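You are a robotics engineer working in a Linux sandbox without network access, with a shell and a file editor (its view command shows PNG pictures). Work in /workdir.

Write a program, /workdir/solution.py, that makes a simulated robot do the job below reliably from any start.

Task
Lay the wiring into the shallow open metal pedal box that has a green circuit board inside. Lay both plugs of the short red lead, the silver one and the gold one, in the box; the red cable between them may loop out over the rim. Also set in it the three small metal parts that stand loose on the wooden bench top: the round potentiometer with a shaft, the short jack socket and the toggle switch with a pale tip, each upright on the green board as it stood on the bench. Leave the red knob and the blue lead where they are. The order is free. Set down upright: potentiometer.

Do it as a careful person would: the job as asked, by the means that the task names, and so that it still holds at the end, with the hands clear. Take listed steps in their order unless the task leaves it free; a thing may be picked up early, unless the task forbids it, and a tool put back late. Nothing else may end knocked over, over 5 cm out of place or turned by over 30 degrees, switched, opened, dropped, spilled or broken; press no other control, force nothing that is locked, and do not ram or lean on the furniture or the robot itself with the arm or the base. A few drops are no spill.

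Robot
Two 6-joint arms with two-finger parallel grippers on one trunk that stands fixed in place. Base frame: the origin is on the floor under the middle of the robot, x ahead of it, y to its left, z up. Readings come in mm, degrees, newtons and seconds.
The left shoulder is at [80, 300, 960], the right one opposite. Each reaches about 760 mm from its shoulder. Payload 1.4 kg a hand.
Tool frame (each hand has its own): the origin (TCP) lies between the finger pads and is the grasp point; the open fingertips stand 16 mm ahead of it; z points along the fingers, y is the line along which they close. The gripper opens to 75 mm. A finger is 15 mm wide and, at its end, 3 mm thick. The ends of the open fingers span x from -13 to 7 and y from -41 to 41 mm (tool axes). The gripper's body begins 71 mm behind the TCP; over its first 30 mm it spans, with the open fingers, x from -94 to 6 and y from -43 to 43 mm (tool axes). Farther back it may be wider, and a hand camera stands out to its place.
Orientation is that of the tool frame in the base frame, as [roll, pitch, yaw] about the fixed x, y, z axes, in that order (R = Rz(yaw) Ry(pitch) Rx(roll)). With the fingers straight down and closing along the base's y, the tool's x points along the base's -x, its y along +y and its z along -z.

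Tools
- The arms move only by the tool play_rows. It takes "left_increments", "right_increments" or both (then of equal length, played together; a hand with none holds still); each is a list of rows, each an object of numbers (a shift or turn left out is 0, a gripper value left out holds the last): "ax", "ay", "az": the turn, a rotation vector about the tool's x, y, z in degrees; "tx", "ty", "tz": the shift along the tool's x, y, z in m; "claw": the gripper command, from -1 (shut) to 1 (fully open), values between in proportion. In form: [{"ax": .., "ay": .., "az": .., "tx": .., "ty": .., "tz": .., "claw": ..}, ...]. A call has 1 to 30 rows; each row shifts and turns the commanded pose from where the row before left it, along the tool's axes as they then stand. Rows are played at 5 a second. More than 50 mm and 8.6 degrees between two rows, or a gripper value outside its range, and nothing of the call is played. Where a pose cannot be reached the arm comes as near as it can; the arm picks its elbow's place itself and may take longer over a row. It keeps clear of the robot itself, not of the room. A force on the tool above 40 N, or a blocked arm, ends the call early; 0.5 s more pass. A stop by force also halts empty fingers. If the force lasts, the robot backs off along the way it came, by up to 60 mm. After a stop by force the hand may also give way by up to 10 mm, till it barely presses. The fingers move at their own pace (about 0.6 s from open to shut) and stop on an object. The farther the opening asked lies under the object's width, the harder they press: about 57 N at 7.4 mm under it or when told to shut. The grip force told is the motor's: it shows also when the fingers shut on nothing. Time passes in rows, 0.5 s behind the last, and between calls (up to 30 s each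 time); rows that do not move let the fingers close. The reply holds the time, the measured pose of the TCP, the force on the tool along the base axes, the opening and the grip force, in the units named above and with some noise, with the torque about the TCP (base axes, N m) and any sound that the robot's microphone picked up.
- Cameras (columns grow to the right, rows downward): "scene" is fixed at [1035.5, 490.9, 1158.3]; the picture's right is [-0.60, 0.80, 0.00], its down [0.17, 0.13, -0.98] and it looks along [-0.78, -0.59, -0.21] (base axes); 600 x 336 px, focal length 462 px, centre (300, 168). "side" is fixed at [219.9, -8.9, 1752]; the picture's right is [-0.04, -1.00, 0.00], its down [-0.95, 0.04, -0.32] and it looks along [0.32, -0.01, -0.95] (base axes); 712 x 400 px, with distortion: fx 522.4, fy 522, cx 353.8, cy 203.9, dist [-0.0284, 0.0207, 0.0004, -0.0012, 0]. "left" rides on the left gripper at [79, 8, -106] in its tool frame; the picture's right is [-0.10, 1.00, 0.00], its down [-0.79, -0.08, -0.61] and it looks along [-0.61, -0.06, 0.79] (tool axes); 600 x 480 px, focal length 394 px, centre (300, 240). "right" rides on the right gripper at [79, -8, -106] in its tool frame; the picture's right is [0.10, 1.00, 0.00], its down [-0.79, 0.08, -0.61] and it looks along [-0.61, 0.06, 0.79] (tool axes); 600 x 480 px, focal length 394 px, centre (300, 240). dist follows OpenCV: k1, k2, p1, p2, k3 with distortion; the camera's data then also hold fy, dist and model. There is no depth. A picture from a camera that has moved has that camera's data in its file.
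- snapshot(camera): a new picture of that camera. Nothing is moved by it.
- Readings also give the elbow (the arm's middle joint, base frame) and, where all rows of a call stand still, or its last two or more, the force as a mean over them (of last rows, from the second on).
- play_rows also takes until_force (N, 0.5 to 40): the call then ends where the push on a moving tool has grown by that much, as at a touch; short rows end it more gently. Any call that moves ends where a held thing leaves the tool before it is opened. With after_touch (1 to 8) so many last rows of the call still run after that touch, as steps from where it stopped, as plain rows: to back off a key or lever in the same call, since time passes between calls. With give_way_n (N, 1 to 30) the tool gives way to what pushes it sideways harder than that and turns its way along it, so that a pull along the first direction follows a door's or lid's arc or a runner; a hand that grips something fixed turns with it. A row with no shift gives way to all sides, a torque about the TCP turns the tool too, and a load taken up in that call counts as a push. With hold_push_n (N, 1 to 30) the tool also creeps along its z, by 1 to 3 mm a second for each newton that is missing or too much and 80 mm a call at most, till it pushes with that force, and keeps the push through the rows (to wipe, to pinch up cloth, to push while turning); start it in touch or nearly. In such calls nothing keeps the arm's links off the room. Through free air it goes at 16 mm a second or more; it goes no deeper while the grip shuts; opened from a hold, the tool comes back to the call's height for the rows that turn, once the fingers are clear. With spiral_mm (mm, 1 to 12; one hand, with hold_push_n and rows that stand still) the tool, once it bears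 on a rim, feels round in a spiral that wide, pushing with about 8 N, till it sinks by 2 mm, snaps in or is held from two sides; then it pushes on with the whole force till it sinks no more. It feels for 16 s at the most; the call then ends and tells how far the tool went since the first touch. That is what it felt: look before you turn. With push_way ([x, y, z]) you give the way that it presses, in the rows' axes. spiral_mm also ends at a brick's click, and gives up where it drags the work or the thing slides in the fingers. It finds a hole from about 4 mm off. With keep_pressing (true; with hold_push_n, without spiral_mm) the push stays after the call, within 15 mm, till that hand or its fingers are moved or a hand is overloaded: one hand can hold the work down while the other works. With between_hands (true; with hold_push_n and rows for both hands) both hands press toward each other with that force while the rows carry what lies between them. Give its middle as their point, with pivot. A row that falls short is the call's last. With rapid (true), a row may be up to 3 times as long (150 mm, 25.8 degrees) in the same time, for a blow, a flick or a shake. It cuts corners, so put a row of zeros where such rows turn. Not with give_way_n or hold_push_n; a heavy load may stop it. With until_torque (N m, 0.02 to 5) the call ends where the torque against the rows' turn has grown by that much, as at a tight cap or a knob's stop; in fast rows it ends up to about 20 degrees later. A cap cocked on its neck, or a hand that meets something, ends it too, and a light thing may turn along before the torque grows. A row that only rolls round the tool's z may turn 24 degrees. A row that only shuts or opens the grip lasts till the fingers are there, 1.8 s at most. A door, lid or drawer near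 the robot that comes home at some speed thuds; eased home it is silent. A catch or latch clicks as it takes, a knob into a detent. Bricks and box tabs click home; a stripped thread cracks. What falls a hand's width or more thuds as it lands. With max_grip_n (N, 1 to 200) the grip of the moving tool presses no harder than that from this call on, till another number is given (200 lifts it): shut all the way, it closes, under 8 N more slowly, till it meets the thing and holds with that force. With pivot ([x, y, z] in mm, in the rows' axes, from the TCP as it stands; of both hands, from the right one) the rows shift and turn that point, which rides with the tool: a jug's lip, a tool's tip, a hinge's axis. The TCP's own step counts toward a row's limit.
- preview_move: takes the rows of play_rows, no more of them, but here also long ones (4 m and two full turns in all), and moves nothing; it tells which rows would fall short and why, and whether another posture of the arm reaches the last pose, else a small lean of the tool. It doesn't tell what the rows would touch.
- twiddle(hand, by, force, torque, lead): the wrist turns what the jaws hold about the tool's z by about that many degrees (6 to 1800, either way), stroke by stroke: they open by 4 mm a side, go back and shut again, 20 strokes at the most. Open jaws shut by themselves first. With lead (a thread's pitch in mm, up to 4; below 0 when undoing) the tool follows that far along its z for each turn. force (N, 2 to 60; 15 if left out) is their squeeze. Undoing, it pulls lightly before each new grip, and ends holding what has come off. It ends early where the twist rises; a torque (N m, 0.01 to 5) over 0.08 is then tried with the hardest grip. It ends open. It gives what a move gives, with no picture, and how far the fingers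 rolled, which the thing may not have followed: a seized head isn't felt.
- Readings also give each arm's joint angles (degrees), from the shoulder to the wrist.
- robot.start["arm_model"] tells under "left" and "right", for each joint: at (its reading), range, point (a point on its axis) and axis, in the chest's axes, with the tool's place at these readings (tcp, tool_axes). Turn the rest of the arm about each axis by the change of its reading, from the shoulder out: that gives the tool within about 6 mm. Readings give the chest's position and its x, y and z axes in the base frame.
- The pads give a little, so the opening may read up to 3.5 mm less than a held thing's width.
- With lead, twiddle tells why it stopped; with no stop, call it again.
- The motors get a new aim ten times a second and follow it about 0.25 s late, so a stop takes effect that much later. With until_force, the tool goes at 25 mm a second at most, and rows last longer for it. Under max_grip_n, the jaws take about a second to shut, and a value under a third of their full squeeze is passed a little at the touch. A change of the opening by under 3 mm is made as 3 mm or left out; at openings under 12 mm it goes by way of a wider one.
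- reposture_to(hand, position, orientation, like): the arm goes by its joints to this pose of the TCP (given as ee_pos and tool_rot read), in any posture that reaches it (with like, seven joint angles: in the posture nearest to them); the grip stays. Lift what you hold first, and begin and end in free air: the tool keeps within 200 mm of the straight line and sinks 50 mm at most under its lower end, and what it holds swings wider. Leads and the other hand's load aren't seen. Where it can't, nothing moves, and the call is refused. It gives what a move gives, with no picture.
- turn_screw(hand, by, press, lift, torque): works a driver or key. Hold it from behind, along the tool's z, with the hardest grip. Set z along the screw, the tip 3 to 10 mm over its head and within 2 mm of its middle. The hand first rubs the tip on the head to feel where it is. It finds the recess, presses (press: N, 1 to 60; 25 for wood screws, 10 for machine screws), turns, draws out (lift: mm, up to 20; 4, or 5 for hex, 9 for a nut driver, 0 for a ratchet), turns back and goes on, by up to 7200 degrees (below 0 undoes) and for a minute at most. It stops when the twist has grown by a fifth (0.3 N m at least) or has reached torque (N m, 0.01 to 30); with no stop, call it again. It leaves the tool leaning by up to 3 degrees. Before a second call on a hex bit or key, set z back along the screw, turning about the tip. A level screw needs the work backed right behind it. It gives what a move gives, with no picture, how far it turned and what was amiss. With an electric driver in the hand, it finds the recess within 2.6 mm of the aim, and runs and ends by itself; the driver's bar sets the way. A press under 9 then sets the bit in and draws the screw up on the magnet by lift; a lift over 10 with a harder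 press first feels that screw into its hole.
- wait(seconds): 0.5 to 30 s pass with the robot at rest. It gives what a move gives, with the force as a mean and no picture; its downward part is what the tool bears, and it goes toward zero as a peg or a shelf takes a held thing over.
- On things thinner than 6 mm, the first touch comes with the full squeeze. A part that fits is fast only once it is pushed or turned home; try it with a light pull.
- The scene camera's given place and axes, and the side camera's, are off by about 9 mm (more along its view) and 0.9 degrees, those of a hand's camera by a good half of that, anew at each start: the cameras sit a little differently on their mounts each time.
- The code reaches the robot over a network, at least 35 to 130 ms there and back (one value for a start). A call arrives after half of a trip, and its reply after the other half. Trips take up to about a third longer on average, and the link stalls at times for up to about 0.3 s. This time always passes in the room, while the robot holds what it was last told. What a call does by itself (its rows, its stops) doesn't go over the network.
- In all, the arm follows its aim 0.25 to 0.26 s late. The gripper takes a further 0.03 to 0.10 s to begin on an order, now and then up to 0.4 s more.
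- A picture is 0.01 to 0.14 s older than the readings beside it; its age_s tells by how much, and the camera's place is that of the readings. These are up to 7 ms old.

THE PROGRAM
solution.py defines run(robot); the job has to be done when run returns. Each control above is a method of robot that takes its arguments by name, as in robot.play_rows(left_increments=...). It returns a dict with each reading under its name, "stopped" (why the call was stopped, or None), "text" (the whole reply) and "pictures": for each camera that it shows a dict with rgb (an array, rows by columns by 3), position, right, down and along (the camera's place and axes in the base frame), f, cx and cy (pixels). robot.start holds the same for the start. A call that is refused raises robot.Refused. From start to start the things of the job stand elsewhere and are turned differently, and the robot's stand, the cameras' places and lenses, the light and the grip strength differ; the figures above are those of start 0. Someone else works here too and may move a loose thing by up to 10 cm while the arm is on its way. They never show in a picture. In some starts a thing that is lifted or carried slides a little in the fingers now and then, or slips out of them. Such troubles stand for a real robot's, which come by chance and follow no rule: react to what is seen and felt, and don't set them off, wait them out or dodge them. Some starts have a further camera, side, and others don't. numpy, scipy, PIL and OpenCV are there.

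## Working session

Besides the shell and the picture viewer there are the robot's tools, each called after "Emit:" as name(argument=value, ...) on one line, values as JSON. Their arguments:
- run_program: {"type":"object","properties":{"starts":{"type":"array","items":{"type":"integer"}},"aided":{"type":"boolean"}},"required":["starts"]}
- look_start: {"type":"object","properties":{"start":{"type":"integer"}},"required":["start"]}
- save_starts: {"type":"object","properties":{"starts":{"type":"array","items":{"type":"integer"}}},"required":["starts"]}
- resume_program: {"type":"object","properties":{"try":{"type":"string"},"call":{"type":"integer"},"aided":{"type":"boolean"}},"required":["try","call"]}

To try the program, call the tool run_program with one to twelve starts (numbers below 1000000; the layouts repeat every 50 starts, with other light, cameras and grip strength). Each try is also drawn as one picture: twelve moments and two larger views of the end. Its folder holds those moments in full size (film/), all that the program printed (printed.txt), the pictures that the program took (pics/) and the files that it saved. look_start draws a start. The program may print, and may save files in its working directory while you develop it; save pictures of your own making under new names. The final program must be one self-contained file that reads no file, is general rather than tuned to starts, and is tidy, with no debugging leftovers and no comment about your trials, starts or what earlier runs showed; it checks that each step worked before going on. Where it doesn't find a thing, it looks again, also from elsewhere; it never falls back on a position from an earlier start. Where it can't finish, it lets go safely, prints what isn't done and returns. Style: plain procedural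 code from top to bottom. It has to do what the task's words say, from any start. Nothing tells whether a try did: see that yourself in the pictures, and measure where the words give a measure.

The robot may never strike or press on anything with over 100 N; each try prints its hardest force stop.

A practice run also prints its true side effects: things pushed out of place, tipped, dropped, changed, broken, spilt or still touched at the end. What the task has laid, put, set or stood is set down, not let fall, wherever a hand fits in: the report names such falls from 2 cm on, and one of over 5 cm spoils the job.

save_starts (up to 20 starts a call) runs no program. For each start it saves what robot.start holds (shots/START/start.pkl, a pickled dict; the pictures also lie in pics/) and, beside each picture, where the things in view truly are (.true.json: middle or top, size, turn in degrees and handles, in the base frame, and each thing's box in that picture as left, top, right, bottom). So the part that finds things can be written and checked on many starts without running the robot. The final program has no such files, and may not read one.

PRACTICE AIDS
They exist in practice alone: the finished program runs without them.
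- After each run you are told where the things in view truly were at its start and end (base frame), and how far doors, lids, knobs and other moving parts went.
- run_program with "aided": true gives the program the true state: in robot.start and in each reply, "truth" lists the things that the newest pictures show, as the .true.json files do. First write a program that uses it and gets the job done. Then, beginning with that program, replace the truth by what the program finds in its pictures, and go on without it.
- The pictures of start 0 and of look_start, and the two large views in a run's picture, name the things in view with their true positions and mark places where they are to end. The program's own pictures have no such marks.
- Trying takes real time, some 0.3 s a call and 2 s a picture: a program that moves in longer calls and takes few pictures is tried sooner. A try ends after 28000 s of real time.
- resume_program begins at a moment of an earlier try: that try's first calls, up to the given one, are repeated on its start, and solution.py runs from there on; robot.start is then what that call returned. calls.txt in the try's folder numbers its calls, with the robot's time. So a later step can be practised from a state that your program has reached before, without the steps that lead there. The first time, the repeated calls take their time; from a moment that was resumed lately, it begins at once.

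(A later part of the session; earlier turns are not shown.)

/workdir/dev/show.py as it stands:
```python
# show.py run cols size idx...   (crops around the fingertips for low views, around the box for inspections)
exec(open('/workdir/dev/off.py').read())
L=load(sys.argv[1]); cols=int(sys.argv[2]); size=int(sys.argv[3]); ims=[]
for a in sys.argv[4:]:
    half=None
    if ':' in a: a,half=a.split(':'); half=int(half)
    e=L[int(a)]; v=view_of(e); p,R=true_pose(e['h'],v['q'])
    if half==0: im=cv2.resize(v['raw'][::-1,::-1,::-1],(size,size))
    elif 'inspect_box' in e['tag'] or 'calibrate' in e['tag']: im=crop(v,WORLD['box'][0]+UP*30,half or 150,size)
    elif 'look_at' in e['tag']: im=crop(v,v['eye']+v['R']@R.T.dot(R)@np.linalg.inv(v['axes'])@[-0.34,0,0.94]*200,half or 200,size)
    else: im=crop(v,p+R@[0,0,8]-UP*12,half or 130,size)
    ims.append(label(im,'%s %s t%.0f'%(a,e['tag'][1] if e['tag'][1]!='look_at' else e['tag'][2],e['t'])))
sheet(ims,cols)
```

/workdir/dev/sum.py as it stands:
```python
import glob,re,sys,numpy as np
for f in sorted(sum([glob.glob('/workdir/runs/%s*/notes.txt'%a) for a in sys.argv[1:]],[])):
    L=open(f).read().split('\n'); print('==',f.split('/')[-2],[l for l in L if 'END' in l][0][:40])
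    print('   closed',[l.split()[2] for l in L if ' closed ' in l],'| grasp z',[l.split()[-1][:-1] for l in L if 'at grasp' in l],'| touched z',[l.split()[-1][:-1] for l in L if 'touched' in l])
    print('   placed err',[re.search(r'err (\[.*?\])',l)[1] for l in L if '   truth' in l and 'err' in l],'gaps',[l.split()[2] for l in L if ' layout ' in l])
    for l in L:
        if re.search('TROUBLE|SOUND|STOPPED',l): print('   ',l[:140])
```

Emit:
run_program(starts=[155,170,130,121], aided=true)

```text
start 155: the program ran to its end; ended at 493 s after 324 calls; force stops 0; side effects: none; picture: runs/035_start155/film.png
truly, at the start (base frame, mm): red lead silver plug middle [513.0, -185.0, 867.0], turned -90.0 degrees; open pedal chassis middle [628.0, -53.0, 880.0], turned 88.0 degrees; red lead gold plug middle [513.0, -245.0, 867.0], turned 90.0 degrees; potentiometer middle [538.0, 127.0, 875.0], turned -26.0 degrees; spare jack middle [631.0, 74.0, 868.0], turned 29.0 degrees; spare toggle middle [483.0, 114.0, 880.0], turned 146.0 degrees; blue lead silver plug middle [513.0, -325.0, 867.0], turned -90.0 degrees; spare knob middle [520.0, 230.0, 867.0], turned 90.0 degrees; blue lead gold plug middle [513.0, -385.0, 867.0], turned 90.0 degrees; blue lead middle [625.0, -349.0, 864.0]; red lead middle [625.0, -209.0, 864.0]; rechargeable battery middle [550.0, -505.0, 889.0], turned -90.0 degrees; rechargeable battery middle [550.0, -535.0, 889.0], turned -90.0 degrees; battery holder middle [550.0, -550.0, 871.0], turned -90.0 degrees; rechargeable battery middle [550.0, -565.0, 889.0], turned -90.0 degrees; rechargeable battery middle [550.0, -595.0, 889.0], turned -90.0 degrees
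truly, at the end (base frame, mm): red lead silver plug middle [627.0, -69.0, 896.0], turned -82.0 degrees; open pedal chassis middle [628.0, -53.0, 880.0], turned 88.0 degrees; red lead gold plug middle [618.0, -96.0, 896.0], turned -89.0 degrees; potentiometer middle [630.0, -16.0, 903.0], turned -36.0 degrees; spare jack middle [601.0, -39.0, 896.0], turned 22.0 degrees; spare toggle middle [601.0, -13.0, 908.0], turned 136.0 degrees; blue lead gold plug middle [513.0, -385.0, 867.0], turned 90.0 degrees; blue lead silver plug middle [513.0, -325.0, 867.0], turned -90.0 degrees; spare knob middle [520.0, 230.0, 867.0], turned 90.0 degrees; rechargeable battery middle [550.0, -505.0, 889.0], turned -90.0 degrees; rechargeable battery middle [550.0, -535.0, 889.0], turned -90.0 degrees; battery holder middle [550.0, -550.0, 871.0], turned -90.0 degrees; rechargeable battery middle [550.0, -565.0, 889.0], turned -90.0 degrees; rechargeable battery middle [550.0, -595.0, 889.0], turned -90.0 degrees; blue lead middle [625.0, -349.0, 864.0]; guitar pickup middle [540.0, -720.0, 869.0], turned -100.0 degrees
truly, parts that move: tuner power switch turns from -12 (shut) to 12 (open) degrees: -12 at the start, -12 to -12 on the way, -12 at the end; battery tester contact arm turns from 0 (shut) to 110 (open) degrees: -0 at the start, -0 to -0 on the way, -0 at the end; guitar tone knob turns from 0 (shut) to 300 (open) degrees: 300 at the start, 300 to 300 on the way, 300 at the end
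Trouble: the fingers do not get down to the silver plug
The jack is in the box.
The potentiometer is in the box.
The toggle is in the box.
The silver plug is in the box.
The gold plug is in the box.

start 170: the program ran to its end; ended at 410 s after 263 calls; force stops 0; side effects: none; picture: runs/035_start170/film.png
truly, at the start (base frame, mm): red lead silver plug middle [513.0, -135.0, 867.0], turned -90.0 degrees; open pedal chassis middle [577.0, -4.0, 880.0], turned 55.0 degrees; red lead gold plug middle [513.0, -195.0, 867.0], turned 90.0 degrees; potentiometer middle [551.0, 128.0, 875.0], turned -162.0 degrees; spare jack middle [675.0, 302.0, 868.0], turned -149.0 degrees; spare toggle middle [659.0, 148.0, 880.0], turned -39.0 degrees; spare knob middle [520.0, 280.0, 867.0], turned 90.0 degrees; blue lead silver plug middle [513.0, -275.0, 867.0], turned -90.0 degrees; blue lead gold plug middle [513.0, -335.0, 867.0], turned 90.0 degrees; rechargeable battery middle [550.0, -455.0, 889.0], turned -90.0 degrees; blue lead middle [625.0, -299.0, 864.0]; rechargeable battery middle [550.0, -485.0, 889.0], turned -90.0 degrees; battery holder middle [550.0, -500.0, 871.0], turned -90.0 degrees; rechargeable battery middle [550.0, -515.0, 889.0], turned -90.0 degrees; red lead middle [625.0, -159.0, 864.0]; rechargeable battery middle [550.0, -545.0, 889.0], turned -90.0 degrees
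truly, at the end (base frame, mm): red lead silver plug middle [562.0, -23.0, 896.0], turned 103.0 degrees; open pedal chassis middle [578.0, -7.0, 880.0], turned 57.0 degrees; red lead gold plug middle [560.0, -50.0, 897.0], turned -11.0 degrees; potentiometer middle [577.0, 37.0, 903.0], turned -170.0 degrees; spare jack middle [575.0, -9.0, 896.0], turned -179.0 degrees; spare toggle middle [587.0, 10.0, 908.0], turned -60.0 degrees; blue lead gold plug middle [513.0, -335.0, 867.0], turned 90.0 degrees; spare knob middle [520.0, 280.0, 867.0], turned 90.0 degrees; blue lead silver plug middle [513.0, -275.0, 867.0], turned -90.0 degrees; rechargeable battery middle [550.0, -455.0, 889.0], turned -90.0 degrees; rechargeable battery middle [550.0, -485.0, 889.0], turned -90.0 degrees; rechargeable battery middle [550.0, -515.0, 889.0], turned -90.0 degrees; battery holder middle [550.0, -500.0, 871.0], turned -90.0 degrees; rechargeable battery middle [550.0, -545.0, 889.0], turned -90.0 degrees; blue lead middle [625.0, -299.0, 864.0]; guitar pickup middle [540.0, -670.0, 869.0], turned -100.0 degrees
truly, parts that move: tuner power switch turns from -12 (shut) to 12 (open) degrees: -12 at the start, -12 to -12 on the way, -12 at the end; guitar sixth string slides from 0 (shut) to 3 (open) mm: -0 at the start, -0 to -0 on the way, -0 at the end; guitar fifth string slides from 0 (shut) to 3 (open) mm: -0 at the start, -0 to -0 on the way, -0 at the end; guitar volume knob turns from 0 (shut) to 300 (open) degrees: 300 at the start, 300 to 300 on the way, 300 at the end
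Trouble: something is in the way of the gold plug
The jack is in the box.
The potentiometer is in the box.
The toggle is in the box.
The silver plug is in the box.
The gold plug is in the box.

start 130: the program ran to its end; ended at 357 s after 228 calls; force stops 0; side effects: none; picture: runs/035_start130/film.png
truly, at the start (base frame, mm): red lead silver plug middle [513.0, -135.0, 867.0], turned -90.0 degrees; open pedal chassis middle [548.0, -1.0, 880.0], turned -178.0 degrees; red lead gold plug middle [513.0, -195.0, 867.0], turned 90.0 degrees; potentiometer middle [487.0, 159.0, 875.0], turned 132.0 degrees; spare jack middle [680.0, 147.0, 868.0], turned 42.0 degrees; spare toggle middle [604.0, 250.0, 880.0], turned -79.0 degrees; spare knob middle [520.0, 280.0, 867.0], turned 90.0 degrees; blue lead silver plug middle [513.0, -275.0, 867.0], turned -90.0 degrees; blue lead gold plug middle [513.0, -335.0, 867.0], turned 90.0 degrees; rechargeable battery middle [550.0, -455.0, 889.0], turned -90.0 degrees; blue lead middle [625.0, -299.0, 864.0]; red lead middle [625.0, -159.0, 864.0]; guitar lead silver plug middle [731.0, -107.0, 867.0], turned 151.0 degrees; top blue cabinet drawer middle [648.0, -300.0, 537.0], slid to 0.0 (shut 0.0, open 315.0)
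truly, at the end (base frame, mm): red lead silver plug middle [557.0, -2.0, 896.0], turned 115.0 degrees; open pedal chassis middle [548.0, -1.0, 880.0], turned -178.0 degrees; red lead gold plug middle [563.0, -25.0, 896.0], turned 97.0 degrees; potentiometer middle [534.0, 9.0, 903.0], turned 126.0 degrees; spare jack middle [556.0, 28.0, 896.0], turned -10.0 degrees; spare toggle middle [509.0, -8.0, 908.0], turned -103.0 degrees; blue lead gold plug middle [513.0, -335.0, 867.0], turned 90.0 degrees; blue lead silver plug middle [513.0, -275.0, 867.0], turned -90.0 degrees; spare knob middle [520.0, 280.0, 867.0], turned 90.0 degrees; rechargeable battery middle [550.0, -455.0, 889.0], turned -90.0 degrees; rechargeable battery middle [550.0, -485.0, 889.0], turned -90.0 degrees; rechargeable battery middle [550.0, -515.0, 889.0], turned -90.0 degrees; battery holder middle [550.0, -500.0, 871.0], turned -90.0 degrees; rechargeable battery middle [550.0, -545.0, 889.0], turned -90.0 degrees; blue lead middle [625.0, -299.0, 864.0]; guitar pickup middle [540.0, -670.0, 869.0], turned -100.0 degrees
truly, parts that move: top blue cabinet drawer slides from 0 (shut) to 315 (open) mm: 0 at the start, 0 to 0 on the way, 0 at the end; tuner power switch turns from -12 (shut) to 12 (open) degrees: -12 at the start, -12 to -12 on the way, -12 at the end; guitar sixth string slides from 0 (shut) to 3 (open) mm: -0 at the start, -0 to -0 on the way, -0 at the end; guitar volume knob turns from 0 (shut) to 300 (open) degrees: 300 at the start, 300 to 300 on the way, 300 at the end; guitar tone knob turns from 0 (shut) to 300 (open) degrees: 300 at the start, 300 to 300 on the way, 300 at the end; guitar fifth string slides from 0 (shut) to 3 (open) mm: -0 at the start, -0 to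 -0 on the way, -0 at the end; battery tester contact arm turns from 0 (shut) to 110 (open) degrees: -0 at the start, -0 to -0 on the way, -0 at the end
Trouble: the fingers got no proper hold of the jack
The jack is in the box.
The potentiometer is in the box.
The toggle is in the box.
The silver plug is in the box.
The gold plug is in the box.

start 121: the program ran to its end; ended at 344 s after 214 calls; force stops 0; side effects: none; picture: runs/035_start121/film.png
truly, at the start (base frame, mm): red lead silver plug middle [463.0, -185.0, 867.0], turned -90.0 degrees; open pedal chassis middle [583.0, -31.0, 880.0], turned 70.0 degrees; red lead gold plug middle [463.0, -245.0, 867.0], turned 90.0 degrees; potentiometer middle [433.0, -16.0, 875.0], turned -173.0 degrees; spare jack middle [620.0, 188.0, 868.0], turned -60.0 degrees; spare toggle middle [467.0, 174.0, 880.0], turned 117.0 degrees; blue lead silver plug middle [463.0, -325.0, 867.0], turned -90.0 degrees; spare knob middle [470.0, 230.0, 867.0], turned 90.0 degrees; blue lead gold plug middle [463.0, -385.0, 867.0], turned 90.0 degrees; blue lead middle [575.0, -349.0, 864.0]; red lead middle [575.0, -209.0, 864.0]; rechargeable battery middle [500.0, -505.0, 889.0], turned -90.0 degrees; rechargeable battery middle [500.0, -535.0, 889.0], turned -90.0 degrees; battery holder middle [500.0, -550.0, 871.0], turned -90.0 degrees; rechargeable battery middle [500.0, -565.0, 889.0], turned -90.0 degrees; guitar lead silver plug middle [681.0, -157.0, 867.0], turned 151.0 degrees
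truly, at the end (base frame, mm): red lead silver plug middle [571.0, -23.0, 897.0], turned -111.0 degrees; open pedal chassis middle [583.0, -29.0, 880.0], turned 71.0 degrees; red lead gold plug middle [571.0, -50.0, 896.0], turned -93.0 degrees; potentiometer middle [597.0, 6.0, 903.0], turned -161.0 degrees; spare jack middle [560.0, -9.0, 896.0], turned -74.0 degrees; spare toggle middle [567.0, 17.0, 908.0], turned 105.0 degrees; blue lead gold plug middle [463.0, -385.0, 867.0], turned 90.0 degrees; blue lead silver plug middle [463.0, -325.0, 867.0], turned -90.0 degrees; spare knob middle [470.0, 230.0, 867.0], turned 90.0 degrees; rechargeable battery middle [500.0, -505.0, 889.0], turned -90.0 degrees; rechargeable battery middle [500.0, -535.0, 889.0], turned -90.0 degrees; battery holder middle [500.0, -550.0, 871.0], turned -90.0 degrees; rechargeable battery middle [500.0, -565.0, 889.0], turned -90.0 degrees; blue lead middle [575.0, -349.0, 864.0]; rechargeable battery middle [500.0, -595.0, 889.0], turned -90.0 degrees; guitar pickup middle [490.0, -720.0, 869.0], turned -100.0 degrees
truly, parts that move: tuner power switch turns from -12 (shut) to 12 (open) degrees: -12 at the start, -12 to -12 on the way, -12 at the end; guitar volume knob turns from 0 (shut) to 300 (open) degrees: 300 at the start, 300 to 300 on the way, 300 at the end; guitar tone knob turns from 0 (shut) to 300 (open) degrees: 300 at the start, 300 to 300 on the way, 300 at the end
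The jack is in the box.
The potentiometer is in the box.
The toggle is in the box.
The silver plug is in the box.
The gold plug is in the box.
```

```bash
cd /workdir && python dev/sum.py 035; echo; sed -n '/===== silver plug/,$p' runs/035_start155/notes.txt | cut -c1-170
```

```text
== 035_start121 [51] END 344.2 214 cpu 24.44 ['jack', 'p
   closed ['7.9', '4.9', '6.8', '14.0', '4.9'] | grasp z ['-1.2', '0.7', '0.3', '-0.7', '0.4'] | touched z ['0.3', '0.7', '0.5', '1.2', '0.2']
   placed err ['[ 0.1  0.3 -0.5]', '[ 0.6 -1.9 -0.5]', '[ 4.7 -2.7 -1.5]', '[-2.4 -1.1  0. ]', '[ 1.1  0.6 -1. ]'] gaps ['3.3', '3.4', '3.5', '1.5', '1.4']
== 035_start130 [54] END 357.0 228 cpu 25.1 ['jack', 'po
   closed ['0.0', '8.1', '4.6', '6.4', '13.8', '13.3'] | grasp z ['0.1', '', '-0.6', '-0.1', '-0.8', '0.6', ''] | touched z ['1.2', '0.2', '0.5', '1.4', '2.5']
   placed err ['[ 3.6 -2.8 -0.5]', '[ 1.6  0.2 -0.5]', '[ 3.3 -4.3 -2.5]', '[ 4.  -0.4 -1. ]', '[ 0.8 -1.6 -3. ]'] gaps ['5.9', '6.3', '4.9', '4.9', '5.0', '2.2']
    [16] TROUBLE the fingers got no proper hold of the jack
== 035_start155 [73] END 493.4 324 cpu 40.91 ['jack', 'p
   closed ['8.1', '4.8', '6.7', '14.3', '13.4', '13.4', '13.7', '13.7'] | grasp z ['0.7', '-0.6', '0.7', '-0.5', '5.4', '', '7.3', '0.9', '5.1', '5.9', '-0.7', '-0.2'] | touched z ['0.4', '1.4', '', '0.4', '1.4', '1.4', '1.5', '-0.1']
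   placed err ['[-0.8  1.1 -1.5]', '[ 2.5 -0.9 -2.5]', '[ 2.2 -1.  -0.5]', '[7.5 2.7 0. ]', '[-3.2  0.5 -1. ]', '[ 2.2 -0.5  0. ]', '[-0.3  5.5 -1. ]', '[ 0.  -1.7  1. ]'] gaps ['3.9', '3.2', '3.3', '3.6', '2.5', '2.2', '3.4', '3.2', '2.3']
    [45] TROUBLE the fingers do not get down to the silver plug
== 035_start170 [61] END 409.6 263 cpu 30.74 ['potentiom
   closed ['7.9', '4.7', '6.5', '14.0', '13.7', '13.3'] | grasp z ['-0.2', '-0.6', '1.1', '0.8', '-0.9', '0.1'] | touched z ['-0.2', '', '-0.1', '2.2', '6.4', '0.1', '']
   placed err ['[ 1.1  1.4 -0.5]', '[ 1.6  0.4 -2.5]', '[ 4.7 -0.5 -1.5]', '[ 2.4 -0.2 -2. ]', '[-1.7 -3.8 -6. ]', '[-0.2  0.8 -1.1]', '[-1.2  0.3 -1. ]'] gaps ['4.6', '4.7', '0.6', '0.6', '0.2', '-3.2']
    [51] TROUBLE something is in the way of the gold plug

[31] ===== silver plug 209.6 132
[32] survey [ 626.3 -223.   860. ] gold plug None 0 
[32] survey [ 626.3 -223.   860. ] silver plug None 0 
[33] survey [420, -200, 860.0] gold plug [ 520.3 -242.3  867.3] 0.69 | err [-4.8  3.7  0.6] tilt 90 yaw 90.0
[34] locate gold plug 0 [ 524.1 -245.   864.5] [ 1.  0. -0.] 0.69 | err [-1.1  1.  -2.5] tilt 90 yaw 90.0
[34] survey [420, -200, 860.0] silver plug [ 522.9 -181.7  864.3] 0.51 | err [-1.6  4.4 -2.6] tilt 90 yaw -90.0
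[35] locate silver plug 0 [ 523.8 -182.7  864.4] [1. 0. 0.] 0.66 | err [-0.7  3.3 -2.6] tilt 90 yaw -90.0
[35] grip silver plug {2: 0.6, -7: 3.4, -14: 5.5, 11: 3.3, -36: 12.2}
[35] layout 3.6 [629.4 -48.7 896. ] 29
[35] grasp silver plug tilt 46 44 az 2 w 37 lean 0 cost 0.77
[36] track silver plug [ 1.2 -1.1  3.5] 0.4 | err [0.5 2.2 1. ] tilt 90 yaw -90.0
[36] at grasp [ 0.3  0.8 -0.5]
[37] track silver plug [ 0.1 -1.3 -0.7] 0.41 | err [0.6 0.9 0.3] tilt 90 yaw -90.0
[37] closed 14.3 [ 4.9  0.  10.5]
[38] load silver plug 1 [-0.2  0.  -0.1] [0.9 0.4 0. ] 0 0.44 14.0 | err [-0.4  3.7  1.2] tilt 88 yaw -157.0
[38] box 28 True [0.7 4.6 1.5] [ 0.5 -0.   0.4]
[38] release silver plug tilt 46 az 24 miss 5
[38] touched [-5.  -3.6  0.4]
[39] load silver plug 1 [ 0.1 -0.   0. ] [ 0.9  0.4 -0. ] 1 0.39 14.0 | err [ 1.4 -0.7  0.6] tilt 90 yaw 140.0
[39]    truth | err [7.5 2.7 0. ] tilt 90 yaw 140.0
[39] opened 0.0
[40] box 35 True [ 1.9 -2.5  0.9] [ 0.2 -0.  -0. ]
[40] inspect jack 0 [0.2 1.7 0.2] 0.66 | err [ 1.1  0.9 -0.6] tilt 0 yaw 22.0
[40] inspect potentiometer 0 [ 1.7  1.6 -0.4] 0.42 | err [ 2.4  1.6 -1. ] tilt 0 yaw -37.0
[40] inspect toggle 0 [ 0.3  1.9 -0.1] 0.68 | err [ 1.   2.  -0.7] tilt 0 yaw 136.0
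[40] inspect silver plug 0 [-17.   -9.3  -2.6] 0.43 | err [ 6.5  2.1 -1.7] tilt 91 yaw -73.0
[40] ===== silver plug 262.8 167
[41] box 35 True [-1.  -0.7  0.1] [-0.2  0.4  0. ]
[41] locate silver plug 0 [607.4 -59.1 894.7] [ 1.   0.3 -0. ] 0.62 | err [ 1.5  0.3 -1.2] tilt 91 yaw -73.0
[41] grip silver plug {2: 34.0, -7: 23.6, -14: 16.3, 11: 15.1, -36: 21.6}
[41] layout 2.5 [632. -47. 896.] 17
[41] grasp silver plug tilt 48 51 az 29 w 37 lean 24 cost 13.54
[42] track silver plug [-0.  -1.   2.8] 0.4 | err [ 1.4 -0.7  1.6] tilt 91 yaw -73.0
[42] at grasp [2.9 1.1 5.4]
[43] track silver plug [-0.   0.7 -1.7] 0.44 | err [ 1.4  0.  -0.1] tilt 91 yaw -74.0
[43] at grasp [2.5 1.5 7. ]
[44] track silver plug [-1.2  2.4 -0.2] 0.44 | err [ 0.2  2.4 -0.2] tilt 91 yaw -74.0
[44] at grasp [3.5 1.  7.3]
[45] track silver plug [ 1.6 -0.3  0.4] 0.39 | err [1.8 2.1 0.1] tilt 91 yaw -74.0
[45] TROUBLE the fingers do not get down to the silver plug
[46] box 34 True [ 0.5  2.4 -0.1] [ 0.  -0.1  0.1]
[46] inspect jack 0 [-1.1 -0.7  0. ] 0.69 | err [ 0.   0.2 -0.6] tilt 0 yaw 22.0
[46] inspect potentiometer 0 [-1.3 -0.3 -0.1] 0.35 | err [ 1.1  1.3 -1.1] tilt 0 yaw -37.0
[46] inspect toggle 0 [-1.9 -1.4  0.4] 0.69 | err [-0.9 -0.5 -0.3] tilt 0 yaw 136.0
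[47] box 28 True [-0.9 -1.   0.8] [-0.1  0.2 -0.2]
[47] inspect potentiometer 25 [-2.  -1.5  0.5] 0.5 | err [ 0.4  0.1 -0.4] tilt 0 yaw -37.0
[47] ===== silver plug 302.9 195
[48] box 34 True [-0.8  0.  -0.1] [0.1 0.3 0. ]
[48] locate silver plug 0 [605.9 -57.  895.1] [ 1.   0.3 -0. ] 0.6 | err [ 0.4 -0.1 -0.8] tilt 91 yaw -74.0
[48] grip silver plug {2: 37.2, -7: 26.8, -14: 19.4, 11: 25.5, -36: 20.4}
[48] layout 2.2 [629.  -45.1 896. ] 30
[48] grasp silver plug tilt 49 54 az 32 w 37 lean 5 cost 13.07
[49] track silver plug [ 1.7 -2.4  2.6] 0.45 | err [ 2.  -2.3  1.9] tilt 91 yaw -74.0
[49] at grasp [0.7 0.5 0.9]
[50] track silver plug [ 0.   0.9 -0.9] 0.34 | err [ 2.1 -1.6  0.9] tilt 91 yaw -74.0
[50] closed 13.4 [-5.4  0.  23.8]
[51] load silver plug 1 [ 0.   0.5 -0.5] [ 0.8  0.5 -0. ] 1 0.66 13.4 | err [ 1.3 -0.   1.1] tilt 92 yaw -54.0
[51] box 18 False [ 1.5 -0.1  0.7] [-1.1 -0.5 -0. ]
[51] release silver plug tilt 58 az 49 miss 2
[51] touched [2.  0.7 1.4]
[52] load silver plug 1 [-0.8 -0.5 -0.5] [ 0.8  0.5 -0. ] 1 0.62 13.4 | err [-1.6 -0.2 -0. ] tilt 90 yaw -59.0
[52]    truth | err [-3.2  0.5 -1. ] tilt 90 yaw -59.0
[52] opened 0.1
[53] box 32 True [-2.3 -1.4  0.7] [0.1 0.3 0.2]
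[53] inspect jack 0 [0.7 0.3 0.1] 0.71 | err [ 0.7  0.5 -0.5] tilt 0 yaw 22.0
[53] inspect potentiometer 0 [ 0.7  0.7 -0.1] 0.41 | err [ 1.1  0.8 -0.6] tilt 0 yaw -37.0
[53] inspect toggle 0 [ 1.2  0.4 -0. ] 0.68 | err [ 0.3  1.  -0.3] tilt 0 yaw 136.0
[53] inspect silver plug 0 [-17.2 -13.4  -1.7] 0.66 | err [ 2.4  1.3 -1.5] tilt 92 yaw -53.0
[53] ===== silver plug 352.8 229
[54] box 33 True [ 0.9 -1.8 -0.4] [ 0.   0.2 -0.3]
[54] locate silver plug 0 [611.1 -61.5 894.6] [ 0.9  0.5 -0. ] 0.62 | err [ 0.8  0.4 -1. ] tilt 92 yaw -53.0
[54] grip silver plug {2: 27.7, -7: 17.3, -14: 22.2, 11: 29.9, -36: 30.8}
[54] layout 3.4 [629.5 -47.3 896. ] 31
[54] grasp silver plug tilt 51 54 az 58 w 37 lean 24 cost 13.58
[55] track silver plug [0.  1.6 2.4] 0.4 | err [0.8 2.  1.4] tilt 92 yaw -53.0
[55] at grasp [3.  1.3 5.1]
[56] track silver plug [-1.3  0.2 -0.8] 0.37 | err [-0.4  2.1 -0.3] tilt 92 yaw -52.0
[56] at grasp [1.8 1.5 5.9]
[57] track silver plug [-0.4  0.2  0.1] 0.37 | err [-0.9  2.3 -0.2] tilt 92 yaw -52.0
[57] closed 13.4 [ 2.2 -0.  19.5]
[58] load silver plug 1 [-0.4  1.  -0.9] [ 0.9  0.5 -0. ] 1 0.33 13.2 | err [-2.   3.3  0.7] tilt 93 yaw -57.0
[58] box 25 True [-0.2  4.3  1.1] [0.2 0.  0.5]
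[58] release silver plug tilt 52 az 48 miss 3
[58] touched [-2.3 -0.8  1.4]
[59] load silver plug 1 [ 1.5  0.3 -0.8] [ 0.9  0.4 -0. ] 2 0.36 13.2 | err [ 0.5 -0.9  0.5] tilt 91 yaw -62.0
[59]    truth | err [ 2.2 -0.5  0. ] tilt 91 yaw -62.0
[59] opened 0.0
[60] box 31 True [ 0.4 -1.3  1.3] [-0.   0.2  0.2]
[60] inspect jack 0 [0.6 0.1 0.2] 0.69 | err [ 1.4  0.6 -0.3] tilt 0 yaw 22.0
[60] inspect potentiometer 0 [ 1.1  0.8 -0.1] 0.38 | err [ 2.2  1.6 -0.7] tilt 0 yaw -37.0
[60] inspect toggle 0 [0.6 0.3 0.1] 0.67 | err [ 0.9  1.2 -0.2] tilt 0 yaw 136.0
[60] inspect silver plug 0 [-16.5 -16.5  -1.9] 0.67 | err [ 3.5  1.2 -1.7] tilt 92 yaw -52.0
[60] ===== silver plug 406.1 268
[61] box 31 True [ 1.5 -2.4 -0.5] [-0.2  0.2 -0.3]
[61] locate silver plug 0 [610.1 -65.5 894.5] [ 0.9  0.5 -0. ] 0.69 | err [ 0.4 -0.  -0.9] tilt 92 yaw -52.0
[61] grip silver plug {2: 23.5, -7: 22.3, -14: 21.1, 11: 27.9, -36: 32.1}
[61] layout 3.2 [630.4 -48.  896. ] 30
[61] grasp silver plug tilt 49 48 az 31 w 37 lean 0 cost 9.6
[62] track silver plug [0.1 1.2 2.9] 0.5 | err [0.6 1.1 1.9] tilt 92 yaw -52.0
[62] at grasp [-0.1  0.8 -0.7]
[63] track silver plug [ 0.3  1.  -0.4] 0.64 | err [0.9 2.1 1.6] tilt 92 yaw -52.0
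[63] closed 13.7 [-7.   0.  23.4]
[64] load silver plug 1 [-0.1 -0.1 -0.4] [ 0.8  0.6 -0. ] 0 0.64 13.4 | err [0.1 2.6 0.8] tilt 91 yaw -53.0
[64] box 34 True [-0.1  2.   1.2] [-0.   0.   0.1]
[64] release silver plug tilt 52 az 54 miss 10
[64] touched [-1.  -1.5  1.5]
[65] load silver plug 1 [-0.6 -0.5  0.3] [ 0.8  0.6 -0. ] 1 0.57 13.4 | err [-0.7  1.3  1. ] tilt 90 yaw -51.0
[65]    truth | err [-0.3  5.5 -1. ] tilt 90 yaw -51.0
[65] opened 0.1
[66] box 33 True [-0.8  0.8  0.9] [0.  0.1 0.3]
[66] inspect jack 0 [-0.5 -0.  -0.3] 0.68 | err [ 0.9  0.5 -0.6] tilt 0 yaw 22.0
[66] inspect potentiometer 0 [-0.3 -0.  -0.1] 0.48 | err [ 1.9  1.6 -0.8] tilt 0 yaw -36.0
[66] inspect toggle 0 [-0.1  0.2 -0.3] 0.66 | err [ 0.8  1.5 -0.5] tilt 0 yaw 136.0
[66] inspect silver plug 0 [ -6.4 -13.1  -1. ] 0.66 | err [ 2.   0.8 -1.6] tilt 87 yaw -67.0
[66] ===== gold plug 444.2 294
[67] locate gold plug 0 [ 641.5 -141.2  867.3] [ 0.8  0.7 -0. ] 0.69 | err [-4.2 -2.6 -0.6] tilt 89 yaw -50.0
[67] grip gold plug {2: 6.3, -7: 5.4, -14: 6.2, 11: 14.3, -36: 12.6}
[67] layout 2.3 [631.  -93.3 896. ] 0
[67] grasp gold plug tilt 42 44 az 43 w 37 lean 0 cost 2.44
[68] track gold plug [3.8 4.4 0.8] 0.47 | err [-0.4  1.8  0.2] tilt 89 yaw -50.0
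[68] grasp gold plug tilt 42 44 az 43 w 37 lean 0 cost 2.44
[69] track gold plug [ 0.7  1.4 -0.2] 0.57 | err [ 0.4  3.1 -0.3] tilt 89 yaw -50.0
[69] at grasp [ 0.7  0.8 -0.2]
[70] track gold plug [-0.1 -0.9 -0.6] 0.32 | err [ 0.3  2.2 -0.7] tilt 89 yaw -50.0
[70] closed 13.7 [ 2.4  0.  15.3]
[71] load gold plug 1 [ 0.7 -0.1  0.2] [ 1. -0.  0.] 0 0.38 13.7 | err [-0.2 -1.4  1.1] tilt 87 yaw -98.0
[71] box 33 True [ 2. -1.  1.] [-0.1 -0.  -0.3]
[71] release gold plug tilt 46 az 0 miss 1
[71] touched [-0.9 -1.2 -0.1]
[72] load gold plug 1 [ 0.5  0.1 -0.1] [ 1. -0.  0.] 1 0.35 13.7 | err [-1.  -2.8  1. ] tilt 89 yaw -93.0
[72]    truth | err [ 0.  -1.7  1. ] tilt 89 yaw -93.0
[72] opened -0.2
[73] box 22 True [-3.1 -0.1  2. ] [-0.9 -0.2  0.2]
[73] inspect jack 0 [-0.2 -0.4  0. ] 0.68 | err [ 0.7  0.1 -0.6] tilt 0 yaw 22.0
[73] inspect potentiometer 0 [-0.4 -0.3 -0.2] 0.45 | err [ 1.6  1.2 -1. ] tilt 0 yaw -36.0
[73] inspect toggle 0 [-0.2 -0.2 -0.2] 0.67 | err [ 0.6  1.2 -0.7] tilt 0 yaw 136.0
[73] inspect silver plug 0 [15.6 -3.  -0.1] 0.67 | err [ 2.   0.3 -1.7] tilt 87 yaw -82.0
[73] inspect gold plug 0 [ 0.   0.7 -1.1] 0.69 | err [ 2.1 -0.3 -1.2] tilt 90 yaw -89.0
[73] END 493.4 324 cpu 40.91 ['jack', 'potentiometer', 'toggle', 'silver plug', 'gold plug']
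```

```bash
cd /workdir && sed -n '/===== silver plug/,$p' runs/035_start170/notes.txt | cut -c1-170; echo; sed -n 1,32p runs/035_start130/notes.txt | cut -c1-170
```

```text
[35] ===== silver plug 235.2 151
[36] survey [ 571.6 -173.6  860. ] gold plug None 0 
[36] survey [ 571.6 -173.6  860. ] silver plug [ 519.6 -135.5  866.2] 0.49 | err [-0.2 -0.8 -0.9] tilt 90 yaw -90.0
[37] locate silver plug 0 [ 520.2 -133.7  865. ] [1. 0. 0.] 0.63 | err [ 0.4  0.9 -2.1] tilt 90 yaw -90.0
[38] survey [420, -200, 860.0] gold plug [ 519.3 -197.7  866.9] 0.7 | err [-0.5 -3.   0. ] tilt 90 yaw 90.0
[39] locate gold plug 0 [ 521.1 -197.1  864.8] [ 1. -0. -0.] 0.69 | err [ 1.3 -2.3 -2.2] tilt 90 yaw 90.0
[39] grip silver plug {2: 0.9, -7: 3.5, -14: 5.6, 11: 3.6, -36: 12.3}
[39] layout 0.6 [551.  -25.5 896. ] -4
[39] grasp silver plug tilt 56 44 az 0 w 37 lean 0 cost 5.04
[40] track silver plug [-1.9 -1.4  4.3] 0.34 | err [-1.5 -0.3  2.4] tilt 90 yaw -90.0
[40] at grasp [0.  0.1 0.8]
[41] track silver plug [ 0.2 -1.6 -1.3] 0.42 | err [-1.3 -1.9  1. ] tilt 90 yaw -90.0
[41] closed 14.0 [ 2.3 -0.  10.8]
[42] load silver plug 1 [ 1.4 -0.  -0.6] [1.  0.  0.1] 0 0.39 14.0 | err [-2.5  0.7  1.1] tilt 83 yaw -102.0
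[42] box 30 True [-3.2  1.   1.6] [-0.1  0.   0.3]
[42] release silver plug tilt 52 az 22 miss 5
[42] touched [-0.1 -0.3  2.2]
[43] load silver plug 1 [-1.5 -0.   0.3] [1.  0.  0.1] 1 0.4 14.0 | err [ 0.2 -1.8  0.1] tilt 86 yaw -99.0
[43]    truth | err [ 2.4 -0.2 -2. ] tilt 86 yaw -99.0
[43] opened -0.1
[44] box 36 True [2.5 2.4 0.1] [ 0.   0.2 -0.2]
[44] inspect potentiometer 0 [-0.1  0.5  0.5] 0.66 | err [-0.1  0.3 -0.6] tilt 0 yaw -171.0
[44] inspect jack 0 [ 2.   2.5 -1.6] 0.59 | err [ 0.1  0.8 -0.8] tilt 0 yaw -180.0
[44] inspect toggle 0 [0.7 1.1 0.1] 0.51 | err [ 1.1  1.1 -0.9] tilt 0 yaw -61.0
[44] inspect silver plug 0 [ 4.8  1.9 -1.2] 0.18 | err [ 8.1  1.1 -1. ] tilt 91 yaw -80.0
[45] box 22 True [ 1.2 -0.2  1. ] [-2.9 -0.3 -0.2]
[45] inspect silver plug 25 [-1.8  2.1 -1.2] 0.55 | err [ 1.5  1.6 -1.2] tilt 91 yaw -80.0
[45] ===== gold plug 298.4 193
[46] locate gold plug 0 [ 571.5 -122.5  867.8] [0.9 0.4 0. ] 0.72 | err [-0.7 -5.3 -0.2] tilt 88 yaw -73.0
[46] grip gold plug {2: 0.4, -7: 3.1, -14: 5.2, 11: 3.1, -36: 11.8}
[46] layout 0.2 [562.3 -49.6 896. ] -22
[46] grasp gold plug tilt 41 40 az 23 w 37 lean 0 cost 0.38
[47] track gold plug [0.1 5.1 1.2] 0.49 | err [-0.6 -0.2  0.8] tilt 88 yaw -73.0
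[47] grasp gold plug tilt 41 40 az 23 w 37 lean 0 cost 0.38
[48] track gold plug [ 0.2  0.1 -0.2] 0.49 | err [-0.4 -0.   0.4] tilt 88 yaw -73.0
[48] at grasp [-1.1  0.2 -0.9]
[49] track gold plug [-1.  -1.6 -0.6] 0.44 | err [-1.3 -1.7 -0.1] tilt 88 yaw -73.0
[49] closed 13.7 [ 1.7 -0.  10.9]
[50] load gold plug 1 [ 0.1 -0.1 -0.5] [ 0.9 -0.4  0. ] 0 0.38 13.7 | err [-2.9 -2.8  1.2] tilt 87 yaw -116.0
[50] box 19 True [-4.6 -4.   2.1] [ 0.   0.7 -0.8]
[50] release gold plug tilt 46 az 4 miss 2
[50] touched [1.3 1.2 6.4]
[51] load gold plug 1 [ 0.5 -0.1 -0.1] [ 0.9 -0.4  0. ] 0 0.47 13.7 | err [-0.4 -3.6  0.1] tilt 88 yaw -115.0
[51]    truth | err [-1.7 -3.8 -6. ] tilt 88 yaw -115.0
[51] TROUBLE something is in the way of the gold plug
[52] load gold plug 1 [-0.5 -0.1 -0.2] [0.9 0.4 0. ] 1 0.38 13.7 | err [-2.  -0.6 -0.3] tilt 87 yaw -81.0
[52] release gold plug tilt 40 az 24 miss 0
[52] touched [-0.7 -0.1  0.1]
[53] load gold plug 1 [ 0.5  0.4 -0.1] [0.9 0.4 0. ] 0 0.42 13.7 | err [-1.   1.2 -0.4] tilt 88 yaw -74.0
[53]    truth | err [-0.2  0.8 -1.1] tilt 88 yaw -74.0
[53] opened -0.1
[54] box 41 True [-1.2  2.9 -0.1] [0.1 0.2 0.4]
[54] inspect potentiometer 0 [ 0.1 -0.2 -0.3] 0.64 | err [ 1.   0.1 -0.9] tilt 0 yaw -171.0
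[54] inspect jack 0 [-0.3 -0.2  0.1] 0.58 | err [ 0.9  0.7 -0.7] tilt 0 yaw -180.0
[54] inspect toggle 0 [ 0.1 -0.4 -0. ] 0.53 | err [ 1.1  0.6 -0.9] tilt 0 yaw -61.0
[54] inspect silver plug 0 [17.   0.8 -0. ] 0.62 | err [ 0.6  0.3 -1.3] tilt 90 yaw -89.0
[54] ===== gold plug 359.6 233
[55] box 44 True [ 2.8 -3.1 -1.4] [ 0.3  0.1 -0. ]
[55] locate gold plug 0 [ 577.8 -117.   864.1] [0.9 0.3 0. ] 0.73 | err [ 1.1 -0.  -4.4] tilt 88 yaw -79.0
[55] grip gold plug {2: 11.4, -7: 7.6, -14: 9.7, 11: 8.2, -36: 16.3}
[55] layout -3.2 [565.6 -52.2 896. ] -22
[55] grasp gold plug tilt 46 44 az 19 w 37 lean 0 cost 5.0
[56] track gold plug [-2.8 -0.   4.8] 0.54 | err [-1.7 -0.   0.6] tilt 88 yaw -79.0
[56] grasp gold plug tilt 46 44 az 19 w 37 lean 0 cost 5.0
[57] track gold plug [-1.5  0.3  0.3] 0.51 | err [-3.2  0.3  0.9] tilt 88 yaw -79.0
[57] at grasp [-0.8  0.1  0.1]
[58] track gold plug [-1.4  1.2 -1.2] 0.38 | err [-4.5  1.4 -0.1] tilt 88 yaw -79.0
[58] closed 13.3 [-3.3  0.  18.5]
[59] load gold plug 1 [-0.1 -0.5 -0.2] [ 0.9 -0.4 -0.1] 1 0.38 13.3 | err [-3.9 -0.6  0.2] tilt 93 yaw -104.0
[59] box 24 True [-3.3 -0.4  0.5] [-0.3 -0.1 -0.3]
[59] release gold plug tilt 38 az -15 miss 4
[59] touched [-0.8  0.3 -0. ]
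[60] load gold plug 1 [ 0.6 -0.1 -0.1] [ 0.9 -0.4 -0.1] 1 0.43 13.3 | err [-2.   0.  -0.1] tilt 94 yaw -101.0
[60]    truth | err [-1.2  0.3 -1. ] tilt 94 yaw -101.0
[60] opened 0.3
[61] box 33 True [ 0.6 -2.3  0.2] [0.3 0.1 1.3]
[61] inspect potentiometer 0 [0.6 1.3 0.1] 0.66 | err [-0.   1.3 -0.8] tilt 0 yaw -170.0
[61] inspect jack 0 [0.5 2.  0.3] 0.48 | err [ 0.5  0.6 -0.3] tilt 0 yaw -179.0
[61] inspect toggle 0 [0.1 0.9 0.4] 0.51 | err [ 0.7  0.9 -0.4] tilt 0 yaw -60.0
[61] inspect silver plug 0 [ 2.6  2.9 -0.1] 0.59 | err [ 1.9  0.5 -1.6] tilt 90 yaw 103.0
[61] inspect gold plug 0 [ 2.3  2.2 -0.7] 0.7 | err [ 1.6  0.7 -1.2] tilt 92 yaw -11.0
[61] END 409.6 263 cpu 30.74 ['potentiometer', 'jack', 'toggle', 'silver plug', 'gold plug']

[4] calibrated right 4 5 [1.7 4.7 6.3] [ 0.  -0.  -0.2 -1.2 -1.4 -0.2 -0.   0.1  0.4  1.1  0.3  0.4  0. ] 1.19
[9] calibrated left 4 5 [-5.7  0.4  7. ] [-0.5  0.4  0.1 -2.2 -0.1  2.2  0.7  0.2  0.2 -3.2 -0.5  1.  -0.4] 4.11
[9] ===== jack 61.1 35
[10] survey [559.4 165.5 860. ] toggle [613.1 248.5 860. ] 0.59 | err [-5.2  2.6  0. ] tilt 0 yaw -79.0
[11] locate toggle 0 [613.9 248.1 858.6] [0. 0. 1.] 0.61 | err [-4.4  2.2 -1.4] tilt 0 yaw -79.0
[11] survey [559.4 165.5 860. ] potentiometer [497.2 159.2 858.5] 0.68 | err [-3.   3.  -1.5] tilt 0 yaw 132.0
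[12] locate potentiometer 0 [495.7 156.8 859.1] [0. 0. 1.] 0.65 | err [-4.6  0.6 -0.9] tilt 0 yaw 132.0
[12] survey [559.4 165.5 860. ] jack [686.6 146.5 859.3] 0.48 | err [-6.5  4.6 -0.7] tilt 0 yaw 42.0
[13] locate jack 0 [689.8 144.9 860.1] [0. 0. 1.] 0.61 | err [-3.3  2.9  0.1] tilt 0 yaw 42.0
[13] layout 5.9 [570.5  21.3 887.5] 0
[13] grasp jack tilt 40 48 az -14 w 31.5 lean 0 cost 3.17
[14] track jack [ 2.7 -2.8 -0.5] 0.47 | err [-0.5  0.1 -0.4] tilt 0 yaw 42.0
[14] at grasp [-0.4  0.1  0.1]
[15] track jack [ 2.1 -4.2 -1.7] 0.35 | err [ 1.6 -4.1 -2.1] tilt 0 yaw 42.0
[15] at grasp [-0.5 -0.3  0. ]
[16] track jack [ 1.1 -1.2 -0.1] 0.39 | err [ 2.7 -5.3 -2.2] tilt 0 yaw 42.0
[16] closed 0.0 [10.6  0.  22.6]
[16] opened 0.1
[16] TROUBLE the fingers got no proper hold of the jack
[17] box 63 True [-0.  -2.7  0.1] [ 0.4 -0.2  0.2]
[17] ===== jack 107.9 66
[18] locate jack 0 [668.9 149.9 860.3] [0. 0. 1.] 0.65 | err [-1.7  5.   0.3] tilt 0 yaw 33.0
[18] layout 6.3 [571.2  19.  887.5] 0
[18] grasp jack tilt 40 48 az 14 w 31.5 lean 0 cost 4.06
[19] track jack [ 2.5 -5.1 -1.3] 0.71 | err [ 0.8 -0.  -1. ] tilt 0 yaw 33.0
[19] grasp jack tilt 40 48 az 14 w 31.5 lean 0 cost 4.06
[20] track jack [ 1.2  0.  -0.3] 0.73 | err [ 2.  -0.  -1.3] tilt 0 yaw 33.0
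[20] at grasp [-1.4  0.3 -0.6]
[21] track jack [-0.4  0.7  0.5] 0.58 | err [ 1.6  0.6 -0.8] tilt 0 yaw 33.0
[21] closed 8.1 [13.   0.  23.2]
[22] load jack 1 [0.2 0.4 0.5] [-0.  0.  1.] 1 0.43 8.1 | err [ 1.7 -2.6  0.6] tilt 3 yaw -6.0
[22] box 35 True [-1.2  1.7  2.1] [-0.6  0.5 -1. ]
```

```bash
cd /workdir && python dev/show.py 035_start130 3 560 14 15:80 16:80 18 20 21:80; cp m.png m1.png; python dev/show.py 035_start155 4 480 38:0 39:0 40:0 52:0 53:0 65:0 66:0 73:0;  cp m.png m2.png; python dev/show.py 035_start170 3 560 45 50 51 54 60 61; cp m.png m3.png
```

```text
(no output)
```

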